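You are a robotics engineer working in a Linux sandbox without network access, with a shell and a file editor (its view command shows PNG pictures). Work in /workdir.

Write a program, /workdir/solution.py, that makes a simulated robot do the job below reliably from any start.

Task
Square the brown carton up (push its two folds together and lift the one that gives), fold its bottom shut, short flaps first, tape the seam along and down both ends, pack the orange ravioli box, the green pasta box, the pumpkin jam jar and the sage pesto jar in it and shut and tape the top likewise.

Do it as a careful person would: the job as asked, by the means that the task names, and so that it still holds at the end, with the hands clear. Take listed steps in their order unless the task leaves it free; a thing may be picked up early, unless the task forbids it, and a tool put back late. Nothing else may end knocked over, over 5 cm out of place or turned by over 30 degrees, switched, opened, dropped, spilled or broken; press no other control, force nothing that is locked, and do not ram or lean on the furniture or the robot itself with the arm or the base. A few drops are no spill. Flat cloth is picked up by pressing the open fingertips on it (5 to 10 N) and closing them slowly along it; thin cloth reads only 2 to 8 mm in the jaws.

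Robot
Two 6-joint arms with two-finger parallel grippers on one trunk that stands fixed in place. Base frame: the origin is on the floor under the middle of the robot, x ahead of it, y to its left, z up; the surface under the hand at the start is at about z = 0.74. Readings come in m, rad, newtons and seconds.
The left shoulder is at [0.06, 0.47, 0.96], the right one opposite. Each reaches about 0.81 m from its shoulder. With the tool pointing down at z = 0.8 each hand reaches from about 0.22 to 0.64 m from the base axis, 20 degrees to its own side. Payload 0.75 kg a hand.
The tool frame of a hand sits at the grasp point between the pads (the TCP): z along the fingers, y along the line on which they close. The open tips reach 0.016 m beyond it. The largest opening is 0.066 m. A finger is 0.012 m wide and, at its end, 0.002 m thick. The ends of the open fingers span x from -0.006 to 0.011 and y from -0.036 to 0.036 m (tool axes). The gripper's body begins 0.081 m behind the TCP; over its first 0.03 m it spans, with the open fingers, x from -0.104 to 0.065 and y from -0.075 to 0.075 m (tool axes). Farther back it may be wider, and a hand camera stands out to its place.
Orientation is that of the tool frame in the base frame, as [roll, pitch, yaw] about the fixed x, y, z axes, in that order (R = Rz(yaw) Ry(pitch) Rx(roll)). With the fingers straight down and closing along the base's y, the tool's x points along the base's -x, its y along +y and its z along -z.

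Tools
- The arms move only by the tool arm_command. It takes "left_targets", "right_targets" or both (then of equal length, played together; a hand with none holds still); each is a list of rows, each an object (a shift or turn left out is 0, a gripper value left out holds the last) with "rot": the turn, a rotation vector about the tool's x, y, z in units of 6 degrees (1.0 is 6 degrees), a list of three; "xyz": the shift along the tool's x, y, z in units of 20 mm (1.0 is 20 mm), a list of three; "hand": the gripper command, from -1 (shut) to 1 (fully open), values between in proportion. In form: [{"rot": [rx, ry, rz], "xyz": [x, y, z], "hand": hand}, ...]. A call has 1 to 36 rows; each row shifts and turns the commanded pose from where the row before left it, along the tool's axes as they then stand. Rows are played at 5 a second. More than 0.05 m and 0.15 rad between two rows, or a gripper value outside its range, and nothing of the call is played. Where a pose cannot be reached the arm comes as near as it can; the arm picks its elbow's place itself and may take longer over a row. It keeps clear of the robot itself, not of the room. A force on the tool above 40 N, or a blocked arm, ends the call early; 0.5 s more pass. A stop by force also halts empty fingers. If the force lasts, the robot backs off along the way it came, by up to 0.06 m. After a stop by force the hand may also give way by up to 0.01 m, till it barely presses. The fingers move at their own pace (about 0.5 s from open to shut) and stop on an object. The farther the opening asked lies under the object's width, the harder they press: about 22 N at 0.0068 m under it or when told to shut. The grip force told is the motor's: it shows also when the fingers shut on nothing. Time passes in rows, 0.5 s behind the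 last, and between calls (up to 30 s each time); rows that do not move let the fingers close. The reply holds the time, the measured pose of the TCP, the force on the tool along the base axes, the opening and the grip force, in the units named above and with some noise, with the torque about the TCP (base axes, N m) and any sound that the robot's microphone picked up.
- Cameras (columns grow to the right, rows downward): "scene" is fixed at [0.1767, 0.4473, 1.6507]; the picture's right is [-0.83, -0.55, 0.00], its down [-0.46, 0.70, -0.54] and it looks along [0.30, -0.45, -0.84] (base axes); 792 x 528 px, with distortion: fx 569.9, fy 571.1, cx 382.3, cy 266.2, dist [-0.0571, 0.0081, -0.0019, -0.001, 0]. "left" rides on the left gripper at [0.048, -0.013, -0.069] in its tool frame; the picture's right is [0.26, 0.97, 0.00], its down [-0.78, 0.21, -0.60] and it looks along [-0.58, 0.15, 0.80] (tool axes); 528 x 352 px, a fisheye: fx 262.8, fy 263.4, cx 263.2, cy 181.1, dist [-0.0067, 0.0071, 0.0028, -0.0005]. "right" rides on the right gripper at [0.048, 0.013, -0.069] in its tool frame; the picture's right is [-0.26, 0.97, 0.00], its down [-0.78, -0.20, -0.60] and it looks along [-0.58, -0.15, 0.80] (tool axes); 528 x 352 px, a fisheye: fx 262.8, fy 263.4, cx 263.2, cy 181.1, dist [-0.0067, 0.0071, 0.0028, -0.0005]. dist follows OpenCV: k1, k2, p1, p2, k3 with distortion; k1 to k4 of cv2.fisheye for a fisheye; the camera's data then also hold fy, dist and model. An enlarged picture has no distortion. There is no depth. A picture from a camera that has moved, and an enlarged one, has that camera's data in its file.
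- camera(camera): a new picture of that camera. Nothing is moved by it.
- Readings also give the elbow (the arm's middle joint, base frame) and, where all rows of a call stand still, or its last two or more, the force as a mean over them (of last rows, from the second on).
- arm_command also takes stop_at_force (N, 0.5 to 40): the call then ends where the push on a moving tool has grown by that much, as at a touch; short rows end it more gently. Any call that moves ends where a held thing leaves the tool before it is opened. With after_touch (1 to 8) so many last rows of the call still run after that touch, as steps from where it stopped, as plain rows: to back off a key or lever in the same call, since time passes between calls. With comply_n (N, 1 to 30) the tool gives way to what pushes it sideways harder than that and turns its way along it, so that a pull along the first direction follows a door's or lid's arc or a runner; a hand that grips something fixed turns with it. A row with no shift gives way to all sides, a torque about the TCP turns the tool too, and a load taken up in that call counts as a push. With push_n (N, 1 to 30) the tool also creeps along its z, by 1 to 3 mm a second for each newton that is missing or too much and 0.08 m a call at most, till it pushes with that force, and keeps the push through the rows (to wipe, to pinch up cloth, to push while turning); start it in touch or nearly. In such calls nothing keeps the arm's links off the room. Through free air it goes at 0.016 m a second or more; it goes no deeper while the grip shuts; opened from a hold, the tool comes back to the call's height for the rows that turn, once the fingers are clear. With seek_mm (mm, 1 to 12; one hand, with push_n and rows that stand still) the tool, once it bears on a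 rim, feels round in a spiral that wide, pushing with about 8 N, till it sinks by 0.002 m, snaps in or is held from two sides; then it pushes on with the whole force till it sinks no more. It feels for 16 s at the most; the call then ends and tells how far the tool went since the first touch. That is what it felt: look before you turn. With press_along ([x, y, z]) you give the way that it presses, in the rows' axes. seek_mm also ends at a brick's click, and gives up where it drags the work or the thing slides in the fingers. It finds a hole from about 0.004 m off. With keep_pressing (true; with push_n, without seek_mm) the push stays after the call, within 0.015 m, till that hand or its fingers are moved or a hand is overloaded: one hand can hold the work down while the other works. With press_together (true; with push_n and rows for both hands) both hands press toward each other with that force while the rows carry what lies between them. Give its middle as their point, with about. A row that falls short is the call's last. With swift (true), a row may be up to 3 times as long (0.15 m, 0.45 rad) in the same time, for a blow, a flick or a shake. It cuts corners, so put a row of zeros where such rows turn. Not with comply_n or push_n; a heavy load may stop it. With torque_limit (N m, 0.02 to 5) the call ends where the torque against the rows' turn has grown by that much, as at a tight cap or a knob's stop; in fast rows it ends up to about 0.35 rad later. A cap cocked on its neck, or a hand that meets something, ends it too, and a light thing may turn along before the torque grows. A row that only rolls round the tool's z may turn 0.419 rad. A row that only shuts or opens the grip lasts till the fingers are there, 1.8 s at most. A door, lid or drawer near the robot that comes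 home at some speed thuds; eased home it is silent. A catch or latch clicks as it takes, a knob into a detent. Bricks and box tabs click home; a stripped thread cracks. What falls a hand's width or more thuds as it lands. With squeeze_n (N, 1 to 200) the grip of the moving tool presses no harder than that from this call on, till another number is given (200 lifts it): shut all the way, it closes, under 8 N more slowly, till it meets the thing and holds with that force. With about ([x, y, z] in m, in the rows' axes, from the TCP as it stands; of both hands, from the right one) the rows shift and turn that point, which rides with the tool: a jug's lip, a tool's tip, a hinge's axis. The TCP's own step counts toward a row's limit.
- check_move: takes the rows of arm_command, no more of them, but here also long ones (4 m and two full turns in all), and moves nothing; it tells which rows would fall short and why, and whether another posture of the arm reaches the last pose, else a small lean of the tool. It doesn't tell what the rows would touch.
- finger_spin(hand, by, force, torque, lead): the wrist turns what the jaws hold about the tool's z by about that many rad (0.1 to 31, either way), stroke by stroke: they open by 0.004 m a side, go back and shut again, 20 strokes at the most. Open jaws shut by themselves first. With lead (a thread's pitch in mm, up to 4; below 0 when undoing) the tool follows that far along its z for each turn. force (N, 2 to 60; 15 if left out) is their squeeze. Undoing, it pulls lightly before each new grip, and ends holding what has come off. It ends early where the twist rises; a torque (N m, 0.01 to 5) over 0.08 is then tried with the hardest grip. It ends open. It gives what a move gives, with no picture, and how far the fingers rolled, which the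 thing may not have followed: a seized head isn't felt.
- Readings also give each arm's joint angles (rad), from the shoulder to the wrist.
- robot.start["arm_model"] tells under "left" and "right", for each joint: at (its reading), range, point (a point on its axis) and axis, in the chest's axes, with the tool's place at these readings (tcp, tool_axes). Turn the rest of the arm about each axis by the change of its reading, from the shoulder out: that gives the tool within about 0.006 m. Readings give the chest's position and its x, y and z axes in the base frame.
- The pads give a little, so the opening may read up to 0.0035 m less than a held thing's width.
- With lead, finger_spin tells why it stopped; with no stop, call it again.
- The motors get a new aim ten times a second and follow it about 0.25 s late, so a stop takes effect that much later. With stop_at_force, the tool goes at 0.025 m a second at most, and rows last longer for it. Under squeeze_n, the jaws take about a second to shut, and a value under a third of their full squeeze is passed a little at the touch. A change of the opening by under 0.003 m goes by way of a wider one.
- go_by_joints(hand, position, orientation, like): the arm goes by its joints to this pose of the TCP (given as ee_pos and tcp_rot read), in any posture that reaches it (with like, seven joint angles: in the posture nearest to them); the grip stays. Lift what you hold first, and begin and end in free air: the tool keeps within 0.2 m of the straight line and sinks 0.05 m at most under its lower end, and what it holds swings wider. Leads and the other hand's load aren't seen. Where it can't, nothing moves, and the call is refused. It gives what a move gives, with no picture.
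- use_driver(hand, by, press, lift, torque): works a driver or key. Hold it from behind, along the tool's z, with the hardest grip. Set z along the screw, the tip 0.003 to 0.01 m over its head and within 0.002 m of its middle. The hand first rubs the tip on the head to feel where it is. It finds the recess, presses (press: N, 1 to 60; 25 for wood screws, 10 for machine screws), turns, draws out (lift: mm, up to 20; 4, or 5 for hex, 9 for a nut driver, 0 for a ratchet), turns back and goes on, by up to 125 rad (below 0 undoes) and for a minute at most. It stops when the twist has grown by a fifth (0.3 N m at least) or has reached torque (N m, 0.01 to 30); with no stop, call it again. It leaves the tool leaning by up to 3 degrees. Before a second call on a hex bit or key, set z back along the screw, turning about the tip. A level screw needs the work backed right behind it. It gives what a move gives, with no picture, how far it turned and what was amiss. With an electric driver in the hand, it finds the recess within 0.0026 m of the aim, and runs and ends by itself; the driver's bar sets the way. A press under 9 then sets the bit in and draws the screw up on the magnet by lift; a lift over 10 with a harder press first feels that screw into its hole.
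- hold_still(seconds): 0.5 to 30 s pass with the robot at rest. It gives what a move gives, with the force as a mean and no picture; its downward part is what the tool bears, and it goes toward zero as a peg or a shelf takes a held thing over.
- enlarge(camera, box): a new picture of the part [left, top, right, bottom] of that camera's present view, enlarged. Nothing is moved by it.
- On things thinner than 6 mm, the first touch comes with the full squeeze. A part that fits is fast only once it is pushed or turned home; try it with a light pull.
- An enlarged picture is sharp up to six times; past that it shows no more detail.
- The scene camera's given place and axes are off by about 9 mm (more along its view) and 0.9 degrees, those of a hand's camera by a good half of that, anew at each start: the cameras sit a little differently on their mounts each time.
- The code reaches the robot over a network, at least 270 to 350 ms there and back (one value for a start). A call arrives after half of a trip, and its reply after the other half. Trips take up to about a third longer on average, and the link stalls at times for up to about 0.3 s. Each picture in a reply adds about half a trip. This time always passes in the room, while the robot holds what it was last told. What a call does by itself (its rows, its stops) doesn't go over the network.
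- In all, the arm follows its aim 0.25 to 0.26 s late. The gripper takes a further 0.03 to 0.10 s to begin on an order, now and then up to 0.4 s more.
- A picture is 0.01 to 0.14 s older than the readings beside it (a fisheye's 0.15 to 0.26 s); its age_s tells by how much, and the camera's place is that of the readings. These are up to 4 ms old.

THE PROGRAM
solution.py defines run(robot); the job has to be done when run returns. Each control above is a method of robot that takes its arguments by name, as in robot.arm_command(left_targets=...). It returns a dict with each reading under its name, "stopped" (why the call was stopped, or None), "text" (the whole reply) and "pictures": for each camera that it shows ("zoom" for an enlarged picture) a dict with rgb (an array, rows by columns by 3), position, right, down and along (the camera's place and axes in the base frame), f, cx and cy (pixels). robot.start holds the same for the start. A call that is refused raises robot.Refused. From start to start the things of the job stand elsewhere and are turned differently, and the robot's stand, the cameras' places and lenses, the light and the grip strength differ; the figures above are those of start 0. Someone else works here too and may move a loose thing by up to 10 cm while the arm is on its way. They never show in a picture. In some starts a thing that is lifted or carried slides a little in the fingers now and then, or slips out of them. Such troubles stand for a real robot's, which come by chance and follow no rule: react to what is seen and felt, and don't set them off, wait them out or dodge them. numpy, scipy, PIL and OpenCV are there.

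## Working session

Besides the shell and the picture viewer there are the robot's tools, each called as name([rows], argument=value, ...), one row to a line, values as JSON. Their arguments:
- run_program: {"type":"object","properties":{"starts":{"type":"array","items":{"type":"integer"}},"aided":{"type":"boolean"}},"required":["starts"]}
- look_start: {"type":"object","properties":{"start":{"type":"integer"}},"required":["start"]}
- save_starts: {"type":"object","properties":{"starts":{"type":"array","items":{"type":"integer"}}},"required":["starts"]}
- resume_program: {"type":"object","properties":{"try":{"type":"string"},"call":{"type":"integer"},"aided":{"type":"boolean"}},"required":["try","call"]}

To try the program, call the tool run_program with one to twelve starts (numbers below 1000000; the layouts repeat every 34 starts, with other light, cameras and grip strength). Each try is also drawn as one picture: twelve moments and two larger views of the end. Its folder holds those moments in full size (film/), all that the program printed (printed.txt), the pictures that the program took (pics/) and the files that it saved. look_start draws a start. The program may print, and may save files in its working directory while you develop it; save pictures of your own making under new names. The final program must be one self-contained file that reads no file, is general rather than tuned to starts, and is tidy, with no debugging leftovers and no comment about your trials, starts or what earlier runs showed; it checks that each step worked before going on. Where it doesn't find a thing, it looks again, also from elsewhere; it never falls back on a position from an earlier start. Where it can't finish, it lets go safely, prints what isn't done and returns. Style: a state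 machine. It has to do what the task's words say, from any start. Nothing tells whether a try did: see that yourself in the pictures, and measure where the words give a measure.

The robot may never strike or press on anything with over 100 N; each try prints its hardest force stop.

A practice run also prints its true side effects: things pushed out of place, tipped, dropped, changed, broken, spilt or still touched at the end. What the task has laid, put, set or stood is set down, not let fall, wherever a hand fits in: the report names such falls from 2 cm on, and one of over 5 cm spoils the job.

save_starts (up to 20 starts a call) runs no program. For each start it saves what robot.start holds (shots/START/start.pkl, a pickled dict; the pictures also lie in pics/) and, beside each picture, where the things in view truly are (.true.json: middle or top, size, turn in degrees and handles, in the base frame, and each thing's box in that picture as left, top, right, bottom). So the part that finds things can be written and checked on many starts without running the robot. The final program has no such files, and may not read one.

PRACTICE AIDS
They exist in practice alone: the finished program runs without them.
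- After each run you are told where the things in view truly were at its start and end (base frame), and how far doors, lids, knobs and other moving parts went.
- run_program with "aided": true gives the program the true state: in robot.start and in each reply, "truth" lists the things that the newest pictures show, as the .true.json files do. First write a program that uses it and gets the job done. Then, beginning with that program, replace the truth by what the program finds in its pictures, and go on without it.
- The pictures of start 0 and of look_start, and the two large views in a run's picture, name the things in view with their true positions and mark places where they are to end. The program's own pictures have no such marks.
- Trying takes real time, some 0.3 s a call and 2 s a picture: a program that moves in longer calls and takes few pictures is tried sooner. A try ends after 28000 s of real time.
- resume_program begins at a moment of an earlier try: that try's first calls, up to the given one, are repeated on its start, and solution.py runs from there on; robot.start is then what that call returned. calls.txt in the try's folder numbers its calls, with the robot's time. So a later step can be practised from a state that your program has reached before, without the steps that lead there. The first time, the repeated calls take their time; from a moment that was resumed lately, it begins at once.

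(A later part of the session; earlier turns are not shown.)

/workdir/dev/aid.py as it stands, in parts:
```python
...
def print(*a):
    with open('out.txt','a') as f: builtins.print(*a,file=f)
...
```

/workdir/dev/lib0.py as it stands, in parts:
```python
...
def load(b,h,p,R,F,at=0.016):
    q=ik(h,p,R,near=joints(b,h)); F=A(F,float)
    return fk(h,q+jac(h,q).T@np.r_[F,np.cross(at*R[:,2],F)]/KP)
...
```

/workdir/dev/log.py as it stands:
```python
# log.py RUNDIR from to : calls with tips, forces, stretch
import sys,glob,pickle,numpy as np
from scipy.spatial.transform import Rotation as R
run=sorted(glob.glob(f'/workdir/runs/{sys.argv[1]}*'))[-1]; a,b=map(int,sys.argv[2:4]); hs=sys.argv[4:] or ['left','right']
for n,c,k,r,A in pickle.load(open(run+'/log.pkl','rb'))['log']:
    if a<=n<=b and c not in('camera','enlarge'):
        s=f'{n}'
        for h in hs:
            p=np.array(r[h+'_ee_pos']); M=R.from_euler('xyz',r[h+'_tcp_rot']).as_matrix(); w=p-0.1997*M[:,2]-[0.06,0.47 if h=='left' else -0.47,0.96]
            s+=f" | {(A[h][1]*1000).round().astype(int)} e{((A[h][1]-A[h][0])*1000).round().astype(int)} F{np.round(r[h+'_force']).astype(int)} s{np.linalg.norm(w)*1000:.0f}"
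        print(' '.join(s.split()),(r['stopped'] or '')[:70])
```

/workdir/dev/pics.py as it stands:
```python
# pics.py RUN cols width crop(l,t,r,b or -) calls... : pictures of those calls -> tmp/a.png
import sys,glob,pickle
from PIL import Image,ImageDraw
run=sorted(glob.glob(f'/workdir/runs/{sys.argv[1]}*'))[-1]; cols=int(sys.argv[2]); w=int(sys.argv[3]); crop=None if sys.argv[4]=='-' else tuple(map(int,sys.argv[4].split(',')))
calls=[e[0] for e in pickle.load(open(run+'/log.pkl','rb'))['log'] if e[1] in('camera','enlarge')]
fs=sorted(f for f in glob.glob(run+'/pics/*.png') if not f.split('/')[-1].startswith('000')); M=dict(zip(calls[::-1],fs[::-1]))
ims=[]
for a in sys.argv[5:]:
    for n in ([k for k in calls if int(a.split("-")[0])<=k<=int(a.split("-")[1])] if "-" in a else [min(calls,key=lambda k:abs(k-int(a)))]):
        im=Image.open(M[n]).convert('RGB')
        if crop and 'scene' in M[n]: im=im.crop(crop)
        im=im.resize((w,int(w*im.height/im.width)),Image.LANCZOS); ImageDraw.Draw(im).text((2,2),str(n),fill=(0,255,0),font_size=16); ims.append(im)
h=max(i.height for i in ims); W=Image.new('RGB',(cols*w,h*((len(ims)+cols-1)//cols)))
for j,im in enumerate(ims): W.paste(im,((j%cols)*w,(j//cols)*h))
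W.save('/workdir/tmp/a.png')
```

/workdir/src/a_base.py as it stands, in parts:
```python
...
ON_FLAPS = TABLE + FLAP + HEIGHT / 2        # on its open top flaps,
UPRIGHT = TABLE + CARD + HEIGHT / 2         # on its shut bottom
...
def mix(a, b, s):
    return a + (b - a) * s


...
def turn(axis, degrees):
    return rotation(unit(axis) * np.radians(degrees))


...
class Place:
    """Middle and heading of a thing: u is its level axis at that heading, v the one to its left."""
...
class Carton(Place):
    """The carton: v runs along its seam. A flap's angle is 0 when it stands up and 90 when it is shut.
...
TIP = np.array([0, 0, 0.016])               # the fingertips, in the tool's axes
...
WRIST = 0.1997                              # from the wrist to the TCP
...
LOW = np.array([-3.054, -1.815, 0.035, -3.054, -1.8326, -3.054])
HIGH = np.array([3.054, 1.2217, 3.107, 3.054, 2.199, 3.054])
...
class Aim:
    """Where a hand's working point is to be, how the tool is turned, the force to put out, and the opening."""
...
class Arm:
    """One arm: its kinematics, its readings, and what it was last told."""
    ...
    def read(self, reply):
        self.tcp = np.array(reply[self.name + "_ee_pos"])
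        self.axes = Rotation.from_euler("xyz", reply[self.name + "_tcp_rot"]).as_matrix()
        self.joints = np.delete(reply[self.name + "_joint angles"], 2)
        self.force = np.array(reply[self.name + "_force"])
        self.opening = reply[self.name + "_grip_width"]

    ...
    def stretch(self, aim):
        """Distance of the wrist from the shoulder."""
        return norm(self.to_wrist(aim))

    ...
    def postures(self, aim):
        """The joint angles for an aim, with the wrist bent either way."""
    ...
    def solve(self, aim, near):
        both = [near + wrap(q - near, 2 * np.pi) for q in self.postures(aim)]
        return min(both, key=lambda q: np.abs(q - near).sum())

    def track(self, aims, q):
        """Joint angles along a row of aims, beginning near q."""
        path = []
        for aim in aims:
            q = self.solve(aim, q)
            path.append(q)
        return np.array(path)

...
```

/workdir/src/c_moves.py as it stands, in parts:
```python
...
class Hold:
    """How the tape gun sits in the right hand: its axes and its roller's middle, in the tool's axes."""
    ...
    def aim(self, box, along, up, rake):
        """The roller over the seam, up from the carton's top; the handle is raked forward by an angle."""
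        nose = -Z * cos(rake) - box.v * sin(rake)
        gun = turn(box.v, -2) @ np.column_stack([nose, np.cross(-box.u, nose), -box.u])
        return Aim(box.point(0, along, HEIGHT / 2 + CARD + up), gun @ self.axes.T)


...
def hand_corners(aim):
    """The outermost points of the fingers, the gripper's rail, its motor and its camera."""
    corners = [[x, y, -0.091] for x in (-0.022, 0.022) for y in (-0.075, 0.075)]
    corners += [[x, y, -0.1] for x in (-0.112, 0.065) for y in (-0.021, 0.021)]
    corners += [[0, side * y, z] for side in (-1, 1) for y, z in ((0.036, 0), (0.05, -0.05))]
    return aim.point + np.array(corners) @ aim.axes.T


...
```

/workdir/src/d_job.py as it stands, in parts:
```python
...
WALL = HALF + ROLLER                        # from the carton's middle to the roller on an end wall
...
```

```bash
cd /workdir; python3 dev/log.py 055_start14 153 178; python3 dev/pics.py 055_start14 4 400 - 147-180; for s in 0 5 11 24 27; do echo $s; ./o 055_start$s "fetch_gun done" 24 150 | grep -v "^---" | head -21; done
```

```text
153 | [ 479 -37 1032] e[-2 0 2] F[-12 13 -5] s579 | [ 316 -218 1031] e[0 1 1] F[0 1 5] s423 
154 | [485 -37 899] e[5 0 1] F[ 2 -3 4] s545 | [ 316 -219 969] e[0 1 0] F[0 0 4] s383 
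155 | [484 -36 896] e[ 3 2 -2] F[0 0 2] s545 | [ 316 -219 968] e[ 0 0 -1] F[-2 0 2] s383 
156 | [481 -35 893] e[ 1 2 -5] F[ 5 -6 3] s544 | [ 316 -220 967] e[ 1 -1 -3] F[2 1 3] s382 
157 | [467 -49 897] e[-2 -1 -1] F[-8 11 -2] s546 | [ 316 -220 966] e[ 0 0 -3] F[3 0 0] s382 
158 | [466 -50 897] e[-3 -2 -1] F[-4 7 -1] s546 | [ 329 -208 978] e[-1 -2 1] F[-6 -7 -2] s401 
159 | [469 -48 898] e[ 0 -1 0] F[7 0 2] s546 | [ 347 -190 976] e[-1 -1 1] F[-9 -9 1] s409 
160 | [473 -45 897] e[ 4 3 -1] F[4 9 1] s546 | [ 363 -176 966] e[-1 -1 1] F[-4 -6 10] s408 
161 | [477 -42 896] e[ 7 6 -2] F[9 0 2] s546 | [ 371 -168 953] e[ 0 -1 2] F[-6 -6 10] s399 
162 | [480 -37 894] e[11 11 -4] F[ 4 8 -1] s545 | [ 378 -165 944] e[ 2 -2 8] F[ -9 -11 22] s394 
163 | [482 -37 896] e[12 10 -2] F[14 -4 3] s545 | [ 382 -164 929] e[ 6 -1 9] F[ -8 -10 29] s388 
164 | [482 -37 896] e[12 11 -2] F[12 -2 2] s544 | [ 382 -163 929] e[ 6 -1 9] F[-3 -9 33] s388 
166 | [352 -68 973] e[-13 -5 7] F[ 1 -2 5] s502 | [ 382 -162 928] e[6 1 8] F[ 1 -5 29] s388 
167 | [363 -63 961] e[-3 0 -5] F[-2 5 1] s502 | [ 382 -162 928] e[6 1 8] F[ 1 -5 30] s388 
168 | [364 -62 961] e[-1 1 -5] F[-4 10 -2] s501 | [ 382 -162 928] e[6 1 8] F[ 1 -5 30] s388 
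170 | [353 -79 961] e[4 0 7] F[-4 10 0] s508 | [ 382 -162 928] e[6 1 8] F[ 0 -4 30] s388 
171 | [345 -87 946] e[ 3 -2 5] F[ 1 -1 6] s508 | [ 382 -161 928] e[6 1 8] F[ 1 -4 30] s388 
172 | [342 -87 927] e[ 2 -1 4] F[ 4 -4 7] s502 | [ 382 -161 928] e[6 2 8] F[ 1 -4 30] s388 
173 | [341 -85 921] e[ 1 1 -2] F[ 8 -15 16] s502 | [ 382 -161 928] e[6 2 8] F[ 2 -3 26] s388 
174 | [340 -84 922] e[-1 2 -1] F[ 4 -8 17] s501 | [ 374 -160 944] e[ -2 3 -16] F[ 1 -1 -6] s403 
175 | [340 -84 922] e[-1 3 -1] F[ 4 -8 17] s501 | [ 375 -160 1031] e[-1 3 1] F[ 1 2 -4] s444 
176 | [340 -84 922] e[-1 3 -1] F[ 3 -6 16] s501 | [ 263 -243 1167] e[0 2 3] F[ 1 0 -6] s484 
0
== fetch_gun done [197] 390s btf=2 ftf=3 | [395 -140 867] 52 t90
 hold [131 28 146]
 hold [136 43 140]
[221] [-126, -48, -38] 0 -12 roller [-3 -126 -58] rake -33 tw 176,92 slip [-9 -21 2] F[12 -21 -4] [395 -140 867] 52 t90
[238] [-126, -28, -38] 1 -12 roller [-1 -126 -32] rake -32 tw 174,92 slip [-6 -20 3] F[13 -21 -3] [395 -140 867] 52 t90
[242] [-126, -8, -38] 1 -10 roller [-3 -125 -9] rake -34 tw 175,92 slip [-3 -10 1] F[15 -22 0] [395 -140 867] 52 t90
[255] [-98, 12, 18] 1 -2 roller [-6 -99 13] rake 19 tw 2,92 slip [12 -2 3] F[3 0 5] [396 -139 866] 52 t90
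[259] [-72, 12, 18] 1 0 roller [-6 -74 12] rake 19 tw 2,92 slip [12 -3 3] F[8 -1 10] [396 -139 866] 52 t90
[263] [-46, 12, 18] 1 2 roller [-7 -51 13] rake 20 tw 1,92 slip [13 -4 3] F[9 -1 8] [396 -139 866] 52 t90
[268] [-20, 12, 18] 1 1 roller [-7 -24 13] rake 19 tw 1,91 slip [12 -5 3] F[5 0 6] [396 -139 866] 52 t90
== tape_start done [270] 480s btf=2 | [396 -139 866] 52 t90
== hold_beside done [274] 490s btf=2 | [396 -139 866] 52 t90
[279] [14, 12, 18] 1 11 roller [-11 8 13] rake 19 tw -1,90 slip [14 -6 3] F[12 3 3] [394 -138 866] 52 t90
[286] [48, 12, 18] 1 2 roller [-7 38 13] rake 20 tw 0,91 slip [15 -7 3] F[7 2 8] [394 -138 866] 52 t90
[291] [76, 12, 18] 1 1 roller [-8 69 13] rake 19 tw -0,91 slip [14 -7 2] F[6 2 7] [394 -138 866] 52 t90
[295] [96, 12, 18] 1 3 roller [-10 88 13] rake 19 tw -2,91 slip [15 -7 1] F[4 1 2] [394 -138 866] 52 t90
[299] [112, 12, 18] 1 5 roller [-10 103 12] rake 19 tw -2,90 slip [15 -7 2] F[7 2 5] [394 -138 866] 52 t90
[311] [126, -4, 55] 1 6 roller [-10 129 -7] rake 53 tw -2,91 slip [21 2 7] F[10 14 -3] [394 -138 866] 52 tNone
[320] [126, -26, 55] 1 -7 roller [-21 131 -43] rake 48 tw -6,93 slip [22 18 -3] F[6 10 -6] [394 -138 866] 52 tNone
 ! 326 ['heard: snap'] 
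[327] [126, -48, 55] 0SNAP -11 roller [-42 136 -68] rake 46 tw -14,97 slip [30 34 -21] F[6 11 -8] [396 -140 866] 53 tNone
5
== fetch_gun done [194] 401s bbf=84 ftf=4 | [342 -140 866] 47 t90
 hold [173 31 88]
 hold [135 40 139]
[216] [-126, -48, -38] 1 -9 roller [9 -127 -45] rake -36 tw 170,95 slip [-20 -5 2] F[3 -8 -7] [342 -140 866] 48 t90
[222] [-126, -28, -38] 1 -10 roller [10 -127 -20] rake -35 tw 169,95 slip [-18 -5 2] F[7 -11 -7] [342 -140 866] 48 t90
[227] [-126, -8, -38] 1 -11 roller [9 -126 2] rake -35 tw 170,95 slip [-18 -4 1] F[11 -16 -1] [342 -140 866] 47 t90
[241] [-98, 12, 18] 1 -5 roller [3 -94 13] rake 19 tw 5,93 slip [8 2 2] F[5 -2 4] [342 -140 866] 47 t90
[247] [-72, 12, 18] 1 -3 roller [-3 -67 13] rake 18 tw 4,93 slip [9 4 1] F[8 2 7] [342 -140 866] 47 t90
[252] [-46, 12, 18] 1 -1 roller [-4 -41 12] rake 19 tw 2,92 slip [12 4 -1] F[7 3 12] [342 -139 866] 47 t90
[256] [-20, 12, 18] 1 1 roller [-6 -16 13] rake 18 tw 0,91 slip [13 4 -1] F[5 2 8] [342 -139 866] 47 t90
== tape_start done [258] 488s ftf=3 | [342 -139 866] 47 t90
== hold_beside done [263] 500s ftf=3 | [342 -139 866] 47 t90
[269] [14, 12, 18] 1 2 roller [-8 13 12] rake 19 tw 1,91 slip [15 1 -1] F[6 6 10] [341 -136 866] 47 t90
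[274] [48, 12, 18] 1 1 roller [-9 45 13] rake 20 tw -0,91 slip [17 -1 -1] F[7 5 10] [341 -136 866] 47 t90
[278] [76, 12, 18] 1 3 roller [-10 73 13] rake 20 tw -0,90 slip [17 0 -2] F[7 5 11] [342 -136 866] 47 t90
[282] [96, 12, 18] 1 5 roller [-10 95 13] rake 19 tw -0,90 slip [20 2 2] F[7 7 12] [342 -136 866] 47 t90
[293] [112, 12, 18] 0 -11 roller [-19 127 -12] rake 15 tw -3,89 slip [16 9 3] F[1 3 0] [342 -136 866] 47 t90
[309] [126, -4, 55] 1 -6 roller [-13 128 -24] rake 51 tw -2,89 slip [21 20 6] F[7 14 -5] [342 -136 866] 47 t90
[316] [126, -26, 55] 0 -10 roller [-22 129 -46] rake 51 tw -7,90 slip [23 25 3] F[11 21 -3] [349 -143 866] 49 t90
[323] [126, -48, 55] 0 -10 roller [-19 130 -69] rake 50 tw -8,90 slip [23 26 2] F[12 18 -6] [349 -144 866] 50 t90
== tape_end done [324] 575s | [349 -144 866] 50 t90
11
== fetch_gun done [194] 395s ftf=2 | [395 -139 867] 52 t90
 hold [158 23 122]
 hold [140 30 145]
[217] [-126, -48, -38] 1 -9 roller [-2 -127 -49] rake -37 tw 176,93 slip [-5 -4 0] F[5 -10 -7] [395 -138 867] 52 t90
[221] [-126, -28, -38] 1 -7 roller [0 -127 -30] rake -37 tw 176,93 slip [-4 -4 -1] F[-3 3 -8] [395 -138 867] 52 t90
[226] [-126, -8, -38] 1 -8 roller [1 -127 -7] rake -36 tw 173,94 slip [-4 -5 -1] F[0 -1 -6] [395 -138 867] 52 t90
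[241] [-98, 12, 18] 1 -8 roller [-4 -97 12] rake 19 tw 3,91 slip [2 -1 1] F[0 -1 2] [396 -138 867] 52 t90
[246] [-72, 12, 18] 1 -6 roller [-3 -67 12] rake 18 tw 4,91 slip [2 -1 0] F[11 0 5] [397 -138 867] 52 t90
[252] [-46, 12, 18] 1 -10 roller [-8 -45 12] rake 19 tw 3,91 slip [4 -3 0] F[10 0 7] [397 -138 866] 52 t90
[258] [-20, 12, 18] 1 -8 roller [-8 -15 12] rake 18 tw 1,90 slip [7 -3 -4] F[5 1 11] [397 -137 866] 52 t90
== tape_start done [260] 481s | [397 -137 866] 52 t90
== hold_beside done [266] 493s | [397 -137 866] 52 t90
[276] [14, 12, 18] 1 -4 roller [-5 12 13] rake 19 tw 3,90 slip [7 -2 -4] F[10 3 5] [392 -138 866] 50 t90
[282] [48, 12, 18] 1 -5 roller [-6 45 12] rake 19 tw 2,89 slip [8 -3 -4] F[8 1 9] [392 -138 866] 50 t90
[287] [76, 12, 18] 1 -6 roller [-6 73 12] rake 19 tw 3,89 slip [6 -4 -2] F[3 1 4] [392 -138 866] 50 t90
[292] [96, 12, 18] 1 -7 roller [-8 93 12] rake 19 tw 1,89 slip [9 -4 -5] F[7 2 7] [392 -138 866] 50 t90
[296] [112, 12, 18] 1 -5 roller [-11 107 13] rake 20 tw 1,89 slip [8 -4 -4] F[9 5 8] [392 -138 866] 50 t90
[315] [126, -4, 55] 0 -12 roller [-23 89 21] rake 60 tw -3,87 slip [10 -3 -2] F[4 5 -7] [392 -138 866] 50 t90
[331] [126, -26, 55] 0 -12 roller [-16 129 -25] rake 52 tw -6,88 slip [8 17 -4] F[6 9 -7] [401 -145 866] 53 t90
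 ! 345 ['heard: snap, rip'] 
[346] [126, -48, 55] 1SNAP -12 roller [-9 127 -47] rake 53 tw -4,88 slip [8 15 -3] F[11 15 -6] [401 -145 866] 53 t90
24
== fetch_gun done [199] 402s bbf=88 btf=5 ftf=4 | [410 -128 867] 47 t90
 hold [139 40 138]
 hold [139 42 143]
[223] [-126, -48, -38] 0 -12 roller [-12 -126 -74] rake -33 tw -177,91 slip [3 -29 3] F[2 -9 -8] [409 -128 866] 47 t90
[238] [-126, -28, -38] 1 -12 roller [-4 -126 -50] rake -34 tw 179,92 slip [1 -24 3] F[6 -10 -7] [409 -128 866] 47 t90
[243] [-126, -8, -38] 0 -10 roller [-4 -127 -30] rake -33 tw -180,92 slip [2 -26 4] F[9 -14 -6] [409 -128 866] 47 t90
 ! 245 ['heard: snap'] row 4 (right hand):  40 N (the reading
[256] [-98, 12, 18] 1SNAP -2 roller [-4 -97 17] rake 19 tw 1,92 slip [7 0 -2] F[11 -1 5] [409 -129 866] 47 t90
[261] [-72, 12, 18] 1SNAP 0 roller [-4 -68 17] rake 18 tw 0,91 slip [8 1 -2] F[9 -1 7] [409 -129 866] 47 t90
[266] [-46, 12, 18] 1SNAP -1 roller [-3 -42 17] rake 19 tw 1,91 slip [8 1 -3] F[5 1 7] [409 -129 866] 47 t90
[272] [-20, 12, 18] 1SNAP 1 roller [-4 -15 17] rake 18 tw 0,91 slip [9 1 -4] F[10 2 6] [409 -129 866] 47 t90
== tape_start done [274] 499s bbf=86 fbf=87 ftf=3 lw=88 | [409 -129 866] 47 t90
== hold_beside done [280] 511s bbf=86 fbf=87 ftf=3 lw=88 | [409 -129 866] 47 t90
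[286] [14, 12, 18] 1SNAP 5 roller [-4 18 17] rake 18 tw -1,90 slip [10 2 -4] F[7 2 6] [408 -130 866] 47 t90
[292] [48, 12, 18] 1SNAP 1 roller [-2 55 17] rake 18 tw -0,91 slip [9 3 -4] F[6 3 6] [408 -130 866] 47 t90
[296] [76, 12, 18] 1SNAP 3 roller [-3 81 17] rake 18 tw -1,90 slip [10 3 -4] F[9 5 9] [408 -130 866] 47 t90
[300] [96, 12, 18] 1SNAP 5 roller [-3 101 17] rake 18 tw -1,90 slip [10 3 -4] F[10 7 7] [408 -130 866] 47 t90
[311] [112, 12, 18] 0SNAP -11 roller [-17 126 -6] rake 16 tw -7,88 slip [11 3 -5] F[2 1 -3] [408 -130 866] 47 t90
[331] [126, -4, 55] 0SNAP -12 roller [-17 104 23] rake 56 tw -5,91 slip [10 5 -5] F[11 11 -5] [408 -130 866] 47 t90
 ! 346 ['heard: snap, rip'] 
[347] [126, -26, 55] 1SNAPSNAP -12 roller [-18 130 -38] rake 50 tw -6,91 slip [9 25 -10] F[0 4 -9] [408 -130 866] 47 t90
27
== fetch_gun done [223] 462s fbf=88 ftf=2 | [393 -142 867] 51 t90
 hold [187 30 37]
 hold [184 31 41]
[244] [-126, -48, -38] 1 -9 roller [-1 -127 -49] rake -38 tw 175,93 slip [-7 -2 1] F[7 -14 -8] [393 -141 867] 51 t90
[250] [-126, -28, -38] 1 -10 roller [0 -126 -24] rake -37 tw 175,93 slip [-6 -3 0] F[8 -13 -7] [393 -141 867] 51 t90
[255] [-126, -8, -38] 1 -11 roller [2 -127 -8] rake -36 tw 173,94 slip [-5 -7 1] F[5 -11 -8] [393 -141 868] 51 t90
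[267] [-98, 12, 18] 1 1 roller [6 -95 13] rake 18 tw 5,92 slip [2 -3 1] F[-1 2 4] [395 -140 866] 51 t90
[275] [-72, 12, 18] 1 -6 roller [1 -70 13] rake 19 tw 5,92 slip [2 -4 0] F[2 2 6] [394 -140 866] 50 t90
[280] [-46, 12, 18] 1 -7 roller [0 -44 13] rake 19 tw 4,92 slip [2 -3 0] F[1 3 6] [394 -140 866] 50 t90
 ! 283 ['heard: snap, rip'] 
[284] [-20, 12, 18] 1SNAP -5 roller [0 48 13] rake -1 tw 10,93 slip [0 -3 0] F[0 1 5] [394 -140 866] 50 t90
== tape_start done [286] 544s | [394 -140 866] 50 t90
== hold_beside done [291] 555s | [394 -140 866] 50 t90
 ! 292 ["right hand out of reach, approached as far as the arm can: row 7 (row 7: the arm can't take that pose from this posture; short by 0.005 m an"
[300] [14, 12, 18] 1SNAP -1 roller [-4 12 13] rake 19 tw 2,91 slip [7 -1 -3] F[2 1 5] [392 -140 866] 50 t90
[305] [48, 12, 18] 1SNAP -2 roller [-3 49 13] rake 18 tw 3,91 slip [7 0 -2] F[1 -1 3] [392 -140 866] 50 t90
[309] [76, 12, 18] 1SNAP 0 roller [-6 77 13] rake 18 tw 2,91 slip [7 1 -3] F[1 -1 4] [392 -140 866] 50 t90
[314] [96, 12, 18] 1SNAP -1 roller [-3 98 13] rake 18 tw 3,91 slip [7 0 -2] F[1 0 4] [392 -140 866] 50 t90
 ! 323 ['heard: snap'] 
[324] [112, 12, 18] 0SNAPSNAP -14 roller [-16 128 -16] rake 15 tw -5,88 slip [7 2 -3] F[-2 1 0] [392 -140 866] 51 t90
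[340] [126, -4, 55] 1SNAPSNAP -6 roller [-4 128 -3] rake 54 tw 0,91 slip [11 5 -2] F[6 9 -7] [392 -140 866] 51 t90
```

```bash
cd /workdir; ls runs/055_start11 runs/055_start11/film | head -40; tail -32 runs/055_start11/out.txt | tr -s ' ' | sed 's/\[ /[/g; s/\. / /g; s/\.\]/]/g; s/ e \[.*//' | grep -v "heard: rip.. $" | cut -c1-150; python3 - <<'E'
import pickle
L=pickle.load(open('runs/055_start11/log.pkl','rb'))['log']
print([(e[0],e[2]['camera'][0]) for e in L if e[1]=='camera' and (195<e[0]<380 or e[0]>720) and e[2]['camera']!='scene'])
E
```

```text
runs/055_start11:
calls.txt
film
film.png
log.pkl
out.txt
pics
printed.txt
solution.py

runs/055_start11/film:
00_0s.png
01_472s.png
02_831s.png
03_990s.png
04_1086s.png
05_1190s.png
06_1243s.png
07_1333s.png
08_1374s.png
09_1413s.png
10_1467s.png
11_1485s.png
[795] [-72, 12, 18] 1 -6 roller [1 -68 13] rake 18 tw 4,92 slip [2 -3 3] F[1 0 2] [380 -148 792] 52 t90
[800] [-46, 12, 18] 1 -7 roller [0 -47 13] rake 19 tw 4,91 slip [1 -4 4] F[-1 -2 2] [380 -148 792] 52 t90
[804] [-20, 12, 18] 1 -5 roller [-3 -18 12] rake 19 tw 2,91 slip [4 -2 1] F[6 1 7] [380 -148 792] 52 t90
== tape_start done [806] 1344s btf=90 ftf=90 ltf=90 rtf=90 | [380 -148 792] 52 t90
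== hold_beside done [814] 1359s btf=90 ftf=90 ltf=90 rtf=90 | [380 -148 792] 52 t90
[823] [14, 12, 18] 1 -7 roller [-1 10 13] rake 20 tw 3,91 slip [4 -6 2] F[6 1 8] [379 -146 792] 51 t90
[827] [48, 12, 18] 1 -5 roller [-2 45 12] rake 19 tw 3,90 slip [4 -5 2] F[1 1 4] [379 -146 792] 51 t90
[832] [76, 12, 18] 1 -6 roller [0 70 13] rake 20 tw 3,91 slip [4 -6 2] F[-2 -1 2] [379 -146 792] 51 t90
[837] [96, 12, 18] 1 -7 roller [-1 92 12] rake 19 tw 3,91 slip [5 -5 1] F[-3 -1 2] [379 -146 792] 51 t90
[842] [112, 12, 18] 1 -8 roller [-5 118 8] rake 17 tw 1,90 slip [5 -3 1] F[-1 2 -1] [379 -146 792] 51 t90
[860] [126, -4, 55] 0 -12 roller [-15 89 20] rake 60 tw -3,87 slip [6 -2 4] F[8 8 -6] [379 -146 792] 51 t90
[874] [126, -26, 55] 1 -9 roller [-5 127 -29] rake 50 tw 0,90 slip [4 15 3] F[8 13 -8] [379 -146 792] 51 t90
[878] [126, -48, 55] 1 -7 roller [-5 128 -51] rake 50 tw 0,90 slip [3 16 3] F[9 15 -6] [379 -146 792] 51 t90
== tape_end done [879] 1437s btf=90 ftf=90 ltf=90 rtf=90 | [379 -146 792] 51 t90
 ! 880 ['heard: snap'] 
[881] cut roller [1 178 106] rake 16 tw 5,91 slip [0 17 0] F[0 0 -11] [379 -146 792] 51 t90
== cut done [881] 1440s btf=90 ftf=90 ltf=90 rtf=90 | [379 -146 792] 51 t90
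[887] over | ? t90
[891] nose btf=90 ftf=90 rtf=90 | [379 -146 792] 51 t90
[893] laid btf=90 ftf=90 rtf=90 | [379 -146 792] 51 t90
 gun [7 1 0] 3 0
 carton [379 -146 792] 51 off [-3 3] 0 89 [90 90 90 90]
== return_gun done [903] 1484s btf=90 ftf=90 ltf=90 rtf=90 | [379 -146 792] 51 t90
[(199, 'l'), (200, 'r'), (202, 'l'), (229, 'l'), (260, 'l'), (298, 'l'), (365, 'r'), (368, 'l'), (369, 'r'), (372, 'l'), (373, 'r'), (731, 'r'), (734, 'r'), (737, 'r'), (741, 'r'), (743, 'r'), (747, 'l'), (748, 'r'), (750, 'l'), (778, 'l'), (806, 'l'), (844, 'l'), (898, 'r'), (901, 'l'), (902, 'r')]
```

```bash
cd /workdir; python3 dev/pics.py 055_start11 3 528 - 202 229 260 298 372 373 844 901 902
```

```text
(no output)
```

View /workdir/tmp/a.png

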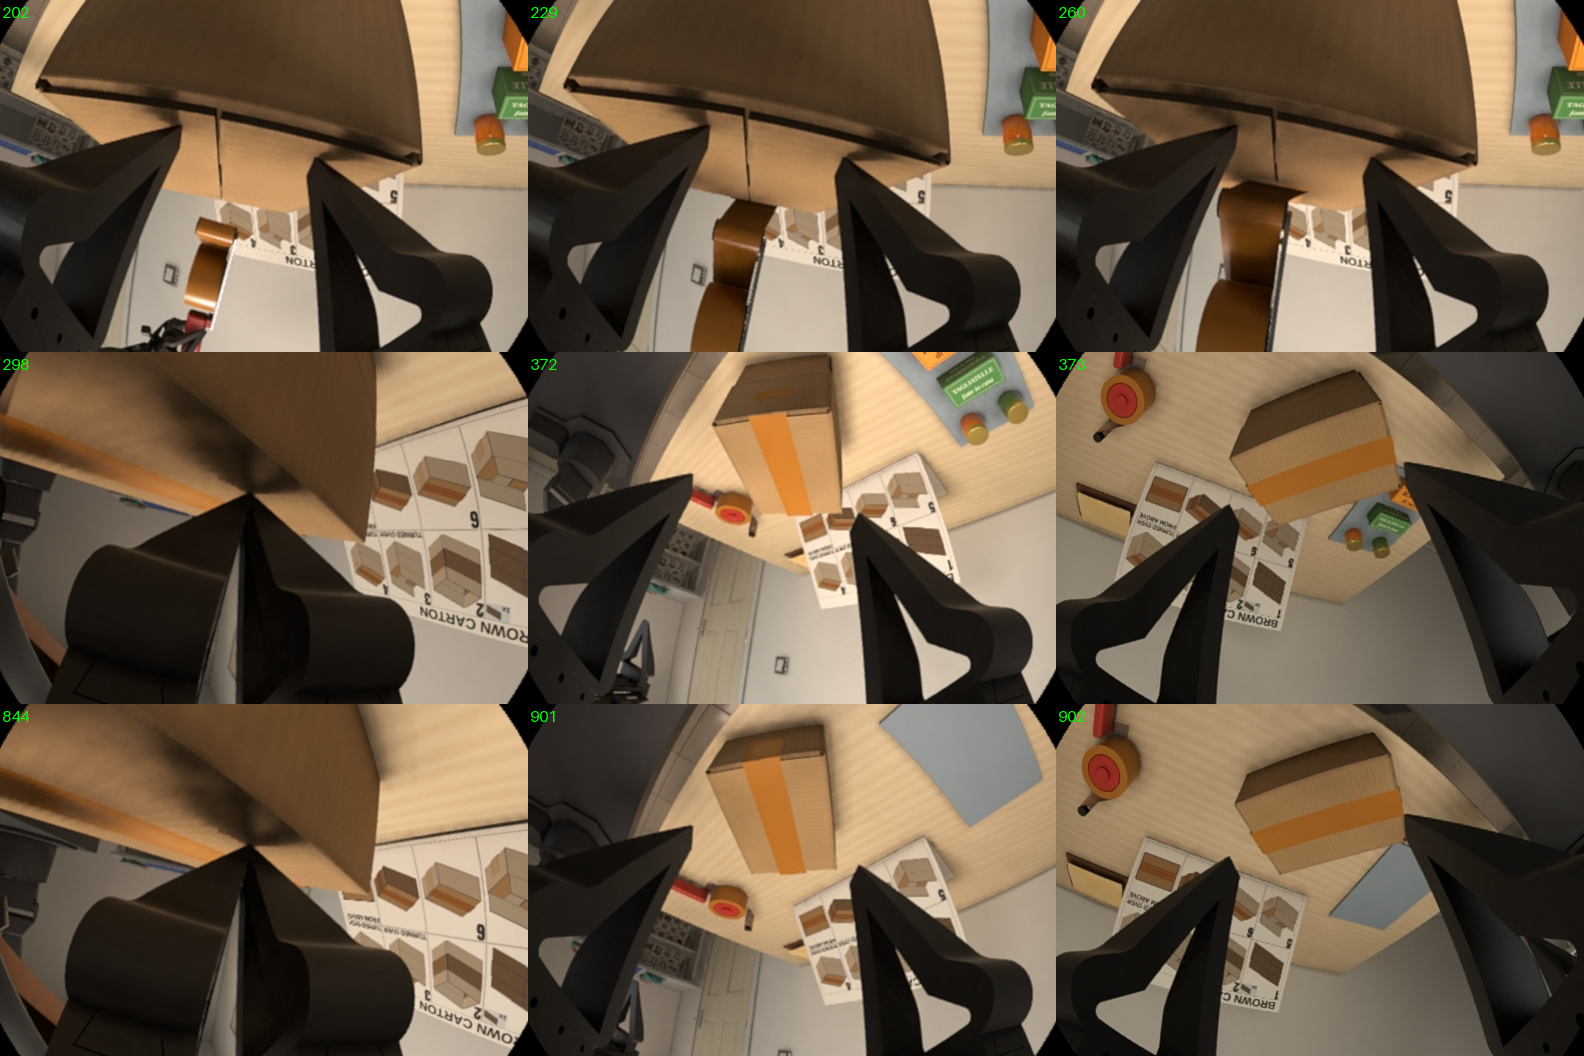

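```bash
cd /workdir; cat dev/gunpose.py; cat > dev/gunlog.py <<'E'
# gunlog.py RUN from to : opening, grip force, torque, force per call
import sys,glob,pickle,numpy as np
from scipy.spatial.transform import Rotation as R
run=sorted(glob.glob(f'/workdir/runs/{sys.argv[1]}*'))[-1]; a,b=map(int,sys.argv[2:4])
for n,c,k,r,A in pickle.load(open(run+'/log.pkl','rb'))['log']:
    if a<=n<=b and 'right_ee_pos' in r:
        p=np.array(r['right_ee_pos']); M=R.from_euler('xyz',r['right_tcp_rot']).as_matrix(); s=''
        for t in r.get('truth',[]) if c=='camera' else []:
            if t['name']=='red tape gun': s=f"centre {(M.T@(np.array(t['centre'])-p)*1000).round()} handle {(M.T@(np.array(t['handles'][0])-p)*1000).round()}"
        print(n,c[:3],f"w{r['right_grip_width']*1000:.1f} g{r['right_grasp_force']:.0f}",np.round(r['right_force']).astype(int),s,'rip'*('rip' in r['text']))
E
python3 dev/gunlog.py 055_start24 192 246
```

```text
import pickle,glob,sys,numpy as np
from scipy.optimize import least_squares
from scipy.spatial.transform import Rotation as Ro
def pose(g):
    c=np.array(g['centre']);h=np.array(g['handles'][0]); d=(c-h)/np.linalg.norm(c-h); D=np.array([0.0893,0.0167,0]); D/=np.linalg.norm(D)
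    best=None
    for R0 in Ro.random(12,random_state=1):
        def f(w):
            R=(Ro.from_rotvec(w)*R0).as_matrix(); x=R[:,0]; hx=np.hypot(x[0],x[1]); y=np.radians(g['yaw'])
            return np.r_[(R@D-d)/0.006,(x[:2]-hx*np.array([np.cos(y),np.sin(y)]))/(0.006*max(hx,0.1)),(R[2,2]-np.cos(np.radians(g['tilt'])))/0.006]
        s=least_squares(f,np.zeros(3)); R=(Ro.from_rotvec(s.x)*R0).as_matrix()
        if R[:2,2]@[0.7,0.7]<0 and (best is None or s.cost<best[0]): best=(s.cost,R)
    return c,best[1],best[0]
for r in sys.argv[1:]:
    L=pickle.load(open(glob.glob(f'runs/{r}*')[0]+'/log.pkl','rb'))['log']; print('---',r); heard=''; W={}
    for n,c,k,rep,a in L:
        heard+=''.join(l[6:] for l in rep['text'].split('\n') if 'heard' in l)
        if c!='camera' or k['camera']!='scene': continue
        T={t['name']:t for t in rep['truth']}; W.update(T); g=T.get('red tape gun')
        if not g or abs(g['tilt']-90)>20: continue
        P=lambda k:np.array(W['brown carton'+k]['centre'])
        mid=(P('')+P(' back wall'))/2; u=P('')-P(' back wall'); u[2]=0; u/=np.linalg.norm(u); u*=np.sign(u[0]); A=np.column_stack([u,np.cross([0,0,1],u),[0,0,1]])
        c0,R,cost=pose(g); p=(c0+R@[0.1415,-0.0505,0]-mid)@A-[0,0,0.054]; ax=-R[:,2]@A; x=R[:,0]@A
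        fl=[W[k]['now'] for k in W if ('front' in k or 'back' in k) and 'flap' in k and abs(W[k]['now']-90)<20 and W[k]['centre'][2]>mid[2]]
        print(n,f"{heard:10s} roller",(p*1000).round().astype(int),f"rake {np.degrees(np.arctan2(-x[1],-x[2])):.0f}  +u end: fwd {np.degrees(np.arcsin(ax[1])):.1f} up {np.degrees(np.arcsin(ax[2])):.1f}",fl,f'{cost:.0f}'); heard=''
193 arm w50.2 g0 [2 0 4]  rip
194 arm w50.2 g0 [4 0 2]  rip
195 arm w50.2 g0 [2 0 1]  rip
196 arm w22.0 g24 [1 1 0]  rip
197 arm w21.8 g24 [  2   0 -10]  rip
201 arm w21.8 g24 [-14  -4 -12]  rip
202 arm w21.8 g24 [11  8  3]  rip
203 arm w21.6 g24 [10  8  2]  rip
206 arm w21.9 g24 [-17   0 -13]  rip
208 arm w21.9 g24 [-21   2  -8]  rip
209 arm w21.9 g23 [ 5 -2  0]  rip
210 arm w21.9 g24 [20 -1 -2]  rip
211 arm w21.9 g23 [24 -1 -4]  rip
212 arm w21.7 g24 [23 -1 -4]  rip
213 arm w21.7 g24 [23 -1 -3]  rip
214 arm w21.7 g24 [22 -1 -4]  rip
215 arm w21.7 g24 [22 -1 -4]  rip
216 arm w21.7 g24 [20 -2 -4]  rip
217 arm w21.7 g24 [22 -1 -4]  rip
218 arm w21.9 g24 [22 -2 -5]  rip
219 arm w22.0 g24 [ 5 -3 -9]  rip
220 arm w22.3 g24 [23 -4 -4]  rip
221 arm w22.8 g24 [22 -4 -4]  rip
222 arm w24.1 g24 [ 8 -5 -8]  rip
224 arm w23.5 g24 [-17   1  -6]  rip
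225 arm w23.5 g24 [-20   2  -8]  rip
226 arm w23.5 g24 [22 -2 -1]  rip
227 arm w23.5 g23 [24 -1 -2]  rip
228 arm w23.5 g24 [23 -1 -2]  rip
229 arm w23.5 g24 [22 -1 -3]  rip
230 arm w23.5 g24 [24 -1 -3]  rip
231 arm w23.4 g24 [23 -1 -3]  rip
232 arm w23.4 g24 [22 -1 -3]  rip
233 arm w23.4 g24 [22 -1 -3]  rip
234 arm w23.4 g24 [21 -1 -3]  rip
235 arm w23.4 g23 [12  0 -5]  rip
236 arm w23.4 g24 [22 -1 -3]  rip
237 arm w23.5 g24 [11 -2 -7]  rip
239 arm w23.5 g24 [-19   1  -7]  rip
240 arm w23.5 g24 [-17   2  -9]  rip
241 arm w23.5 g24 [23 -1 -2]  rip
242 arm w23.4 g24 [16 -2 -6]  rip
244 arm w23.5 g24 [-21   1  -9]  rip
245 arm w23.4 g24 [-16   0  -8]  rip
246 arm w21.7 g24 [11  9  3]  rip
```

```bash
cd /workdir; python3 - <<'E'
import pickle
L=pickle.load(open('runs/055_start24/log.pkl','rb'))['log']
print([(e[0],e[2]['camera'][0]) for e in L if e[1]=='camera' and (185<e[0]<260)])
E
python3 dev/pics.py 055_start24 3 528 - 190-208
```

```text
[(186, 'r'), (187, 's'), (189, 'r'), (192, 'r'), (198, 'r'), (199, 's'), (200, 'r'), (204, 'l'), (205, 'r'), (207, 'l'), (223, 's'), (238, 's'), (243, 's'), (247, 'l'), (256, 's')]
```

View /workdir/tmp/a.png

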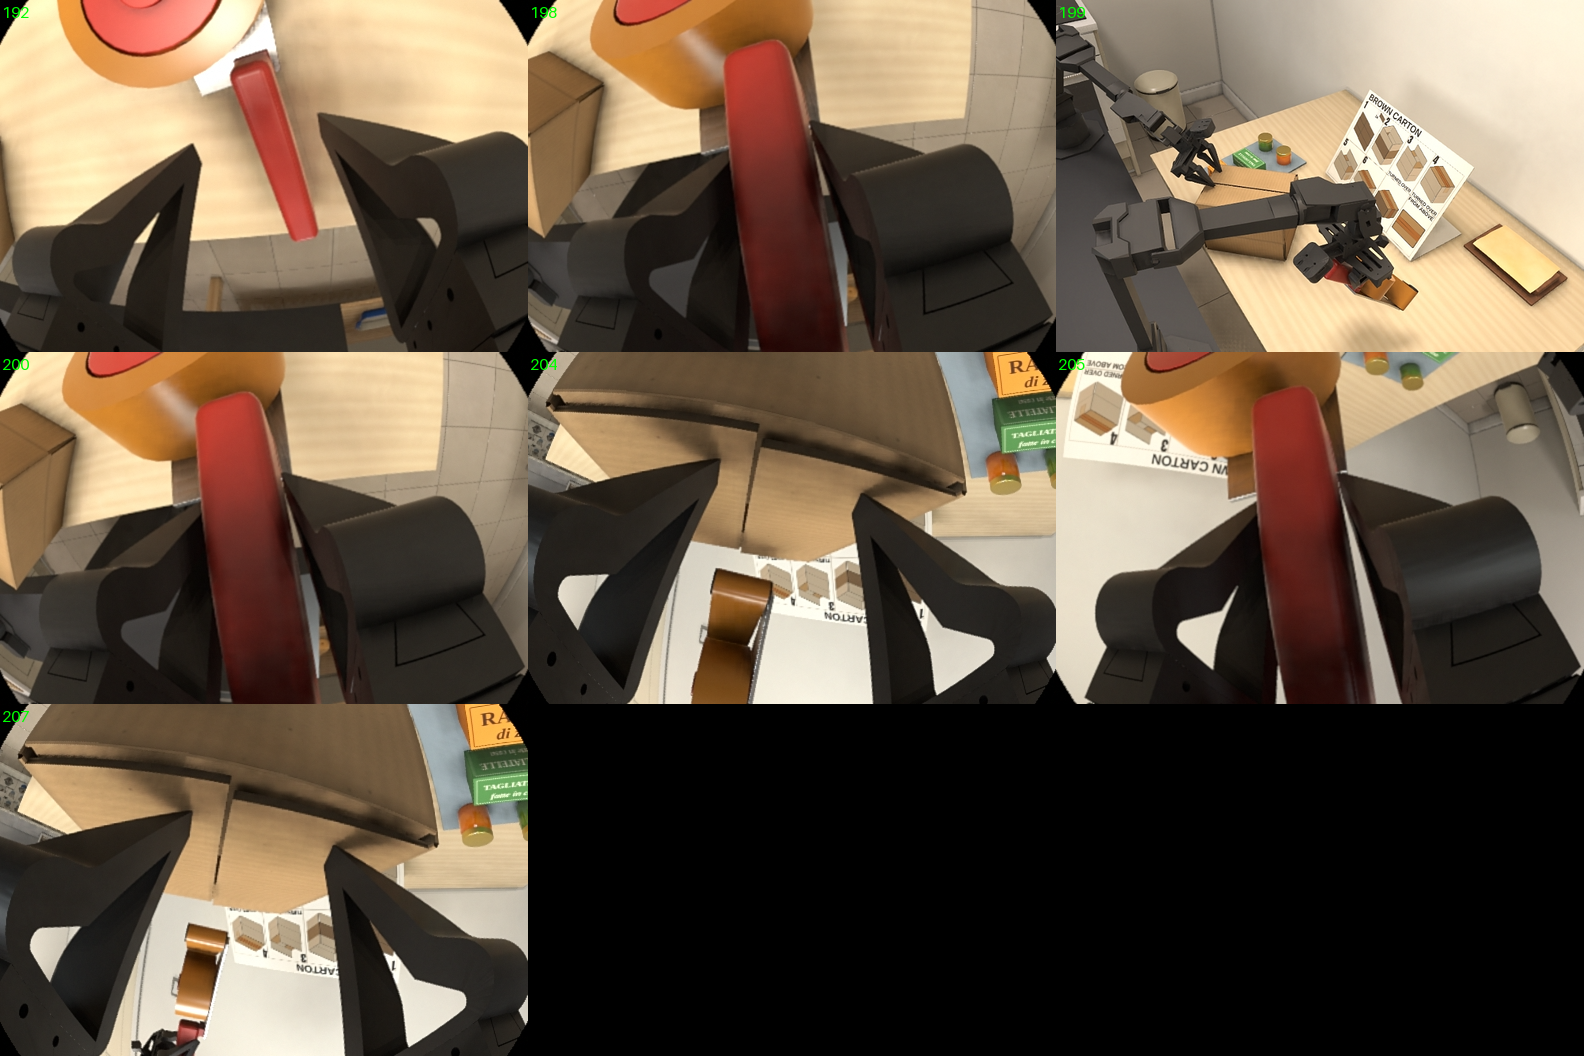

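```bash
cd /workdir; sed -i "s/'rip'\*('rip' in r\['text'\])/'rip'*('heard: rip' in r['text'])/" dev/gunlog.py; cat > dev/lib.py <<'E'
# the program's own definitions, for offline studies
import numpy as np,sys,glob,pickle,json,os
np.set_printoptions(precision=3,suppress=True,linewidth=200)
for _f in ['a_base','b_look','b_eyes','c_moves','d_job']:
    if os.path.exists(f'/workdir/src/{_f}.py'): exec(compile(open(f'/workdir/src/{_f}.py').read(),f'/workdir/src/{_f}.py','exec'))
def mm(p): return (np.array(p)*1000).round().astype(int)
E
cat > dev/rake.py <<'E'
exec(open('dev/lib.py').read())
R=Arm('right'); H=Hold(turn(Z,180)@turn(Y,47)@np.diag([-1.,1,-1]),[0.137,0.044,0.135]); R.work=H.roller
def info(box,al,up,rake,q0):
    a=H.aim(box,al,up,rake); tcp=a.point-a.axes@H.roller
    path=R.track([H.aim(box,al*s,up*s,mix(18,rake,s)) for s in np.linspace(0,1,12)],q0); q=path[-1]
    pts=hand_corners(Aim(tcp+a.axes@TIP,a.axes)); w=tcp-WRIST*a.axes[:,2]
    pts=np.vstack([pts,w-0.04*Z]); over=pts[pts[:,0]<0.18]
    roll=a.point+a.axes@H.axes@[0.036-0.1415,0.009+0.0505,0]
    return f"s{R.stretch(a)*1000:.0f} m{min((path-LOW).min(),(HIGH-path).min()):.2f} b{np.abs(path[:,4]).min():.2f} z{(over[:,2].min() if len(over) else roll[2]-0.054)*1000:.0f}"
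for st in(ON_FLAPS,UPRIGHT):
  for x,y,yaw in((.35,-.14,48),(.39,-.14,42),(.39,-.14,48),(.39,-.14,55),(.39,-.17,48),(.42,-.14,48)):
    box=Carton(Place([x,y,0],yaw),st); q0=R.postures(H.aim(box,0,0,18))[0]
    print(x,y,yaw,' | '.join(f"{r}: "+info(box,-WALL,-.048,r,q0) for r in(-38,-55,-65)),' || ',' | '.join(f"{r}: "+info(box,WALL,-.048,r,q0) for r in(55,68,78)))
print(q0)
for r in (-55,-38,0,18,55,70): print(r,R.solve(H.aim(box,np.sign(r)*WALL,-.03,r),q0))
E
python3 dev/rake.py
```

```text
0.35 -0.14 48 -38: s495 m0.76 b0.71 z864 | -55: s526 m0.49 b0.72 z829 | -65: s541 m0.33 b0.72 z808  ||  55: s507 m0.69 b0.83 z977 | 68: s531 m0.49 b0.83 z928 | 78: s547 m0.32 b0.83 z887
0.39 -0.14 42 -38: s498 m0.74 b0.71 z864 | -55: s527 m0.48 b0.72 z829 | -65: s542 m0.33 b0.72 z808  ||  55: s538 m0.58 b0.86 z977 | 68: s562 m0.36 b0.86 z928 | 78: s578 m0.18 b0.86 z887
0.39 -0.14 48 -38: s533 m0.62 b0.72 z864 | -55: s565 m0.33 b0.73 z829 | -65: s581 m0.18 b0.73 z808  ||  55: s502 m0.71 b0.79 z977 | 68: s524 m0.51 b0.79 z928 | 78: s539 m0.35 b0.79 z887
0.39 -0.14 55 -38: s573 m0.44 b0.71 z864 | -55: s608 m0.29 b0.72 z829 | -65: s625 m0.19 b0.72 z808  ||  55: s460 m0.85 b0.72 z977 | 68: s478 m0.66 b0.72 z928 | 78: s492 m0.51 b0.72 z887
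0.39 -0.17 48 -38: s535 m0.61 b0.72 z864 | -55: s569 m0.31 b0.72 z829 | -65: s585 m0.19 b0.72 z808  ||  55: s474 m0.81 b0.76 z977 | 68: s495 m0.61 b0.76 z928 | 78: s510 m0.45 b0.76 z887
0.42 -0.14 48 -38: s562 m0.49 b0.73 z864 | -55: s595 m0.27 b0.73 z829 | -65: s611 m0.18 b0.73 z808  ||  55: s501 m0.72 b0.76 z977 | 68: s521 m0.52 b0.76 z928 | 78: s535 m0.37 b0.76 z887
0.35 -0.14 48 -38: s479 m0.66 b0.48 z792 | -55: s522 m0.36 b0.48 z758 | -65: s545 m0.18 b0.48 z737  ||  55: s493 m0.60 b0.63 z906 | 68: s526 m0.37 b0.63 z856 | 78: s549 m0.19 b0.63 z816
0.39 -0.14 42 -38: s482 m0.65 b0.47 z792 | -55: s523 m0.36 b0.49 z758 | -65: s545 m0.18 b0.48 z737  ||  55: s524 m0.49 b0.67 z906 | 68: s557 m0.25 b0.67 z856 | 78: s580 m0.08 b0.67 z816
0.39 -0.14 48 -38: s518 m0.53 b0.48 z792 | -55: s561 m0.22 b0.49 z758 | -65: s584 m0.04 b0.50 z737  ||  55: s488 m0.61 b0.58 z906 | 68: s519 m0.39 b0.58 z856 | 78: s541 m0.21 b0.58 z816
0.39 -0.14 55 -38: s559 m0.38 b0.47 z792 | -55: s604 m0.16 b0.48 z758 | -65: s628 m0.07 b0.49 z737  ||  55: s444 m0.74 b0.50 z906 | 68: s472 m0.52 b0.50 z856 | 78: s494 m0.36 b0.50 z816
0.39 -0.17 48 -38: s520 m0.53 b0.48 z792 | -55: s565 m0.20 b0.48 z758 | -65: s589 m0.05 b0.48 z737  ||  55: s458 m0.70 b0.54 z906 | 68: s489 m0.48 b0.54 z856 | 78: s512 m0.31 b0.54 z816
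0.42 -0.14 48 -38: s548 m0.42 b0.50 z792 | -55: s591 m0.13 b0.50 z758 | -65: s614 m0.05 b0.50 z737  ||  55: s486 m0.62 b0.55 z906 | 68: s515 m0.40 b0.55 z856 | 78: s537 m0.23 b0.55 z816
[ 0.884 -0.006  1.853 -0.515  0.552  0.264]
-55 [-0.102  1.058  0.786  1.168  1.501 -0.756]
-38 [-0.033  0.778  1.058  1.023  1.319 -0.896]
0 [ 0.582  0.056  1.87   0.4    0.479 -0.542]
18 [ 1.225  0.11   1.812 -0.83   0.701  0.779]
55 [ 1.595  0.576  1.463 -1.244  1.305  0.873]
70 [ 1.662  0.819  1.278 -1.355  1.488  0.79 ]
```

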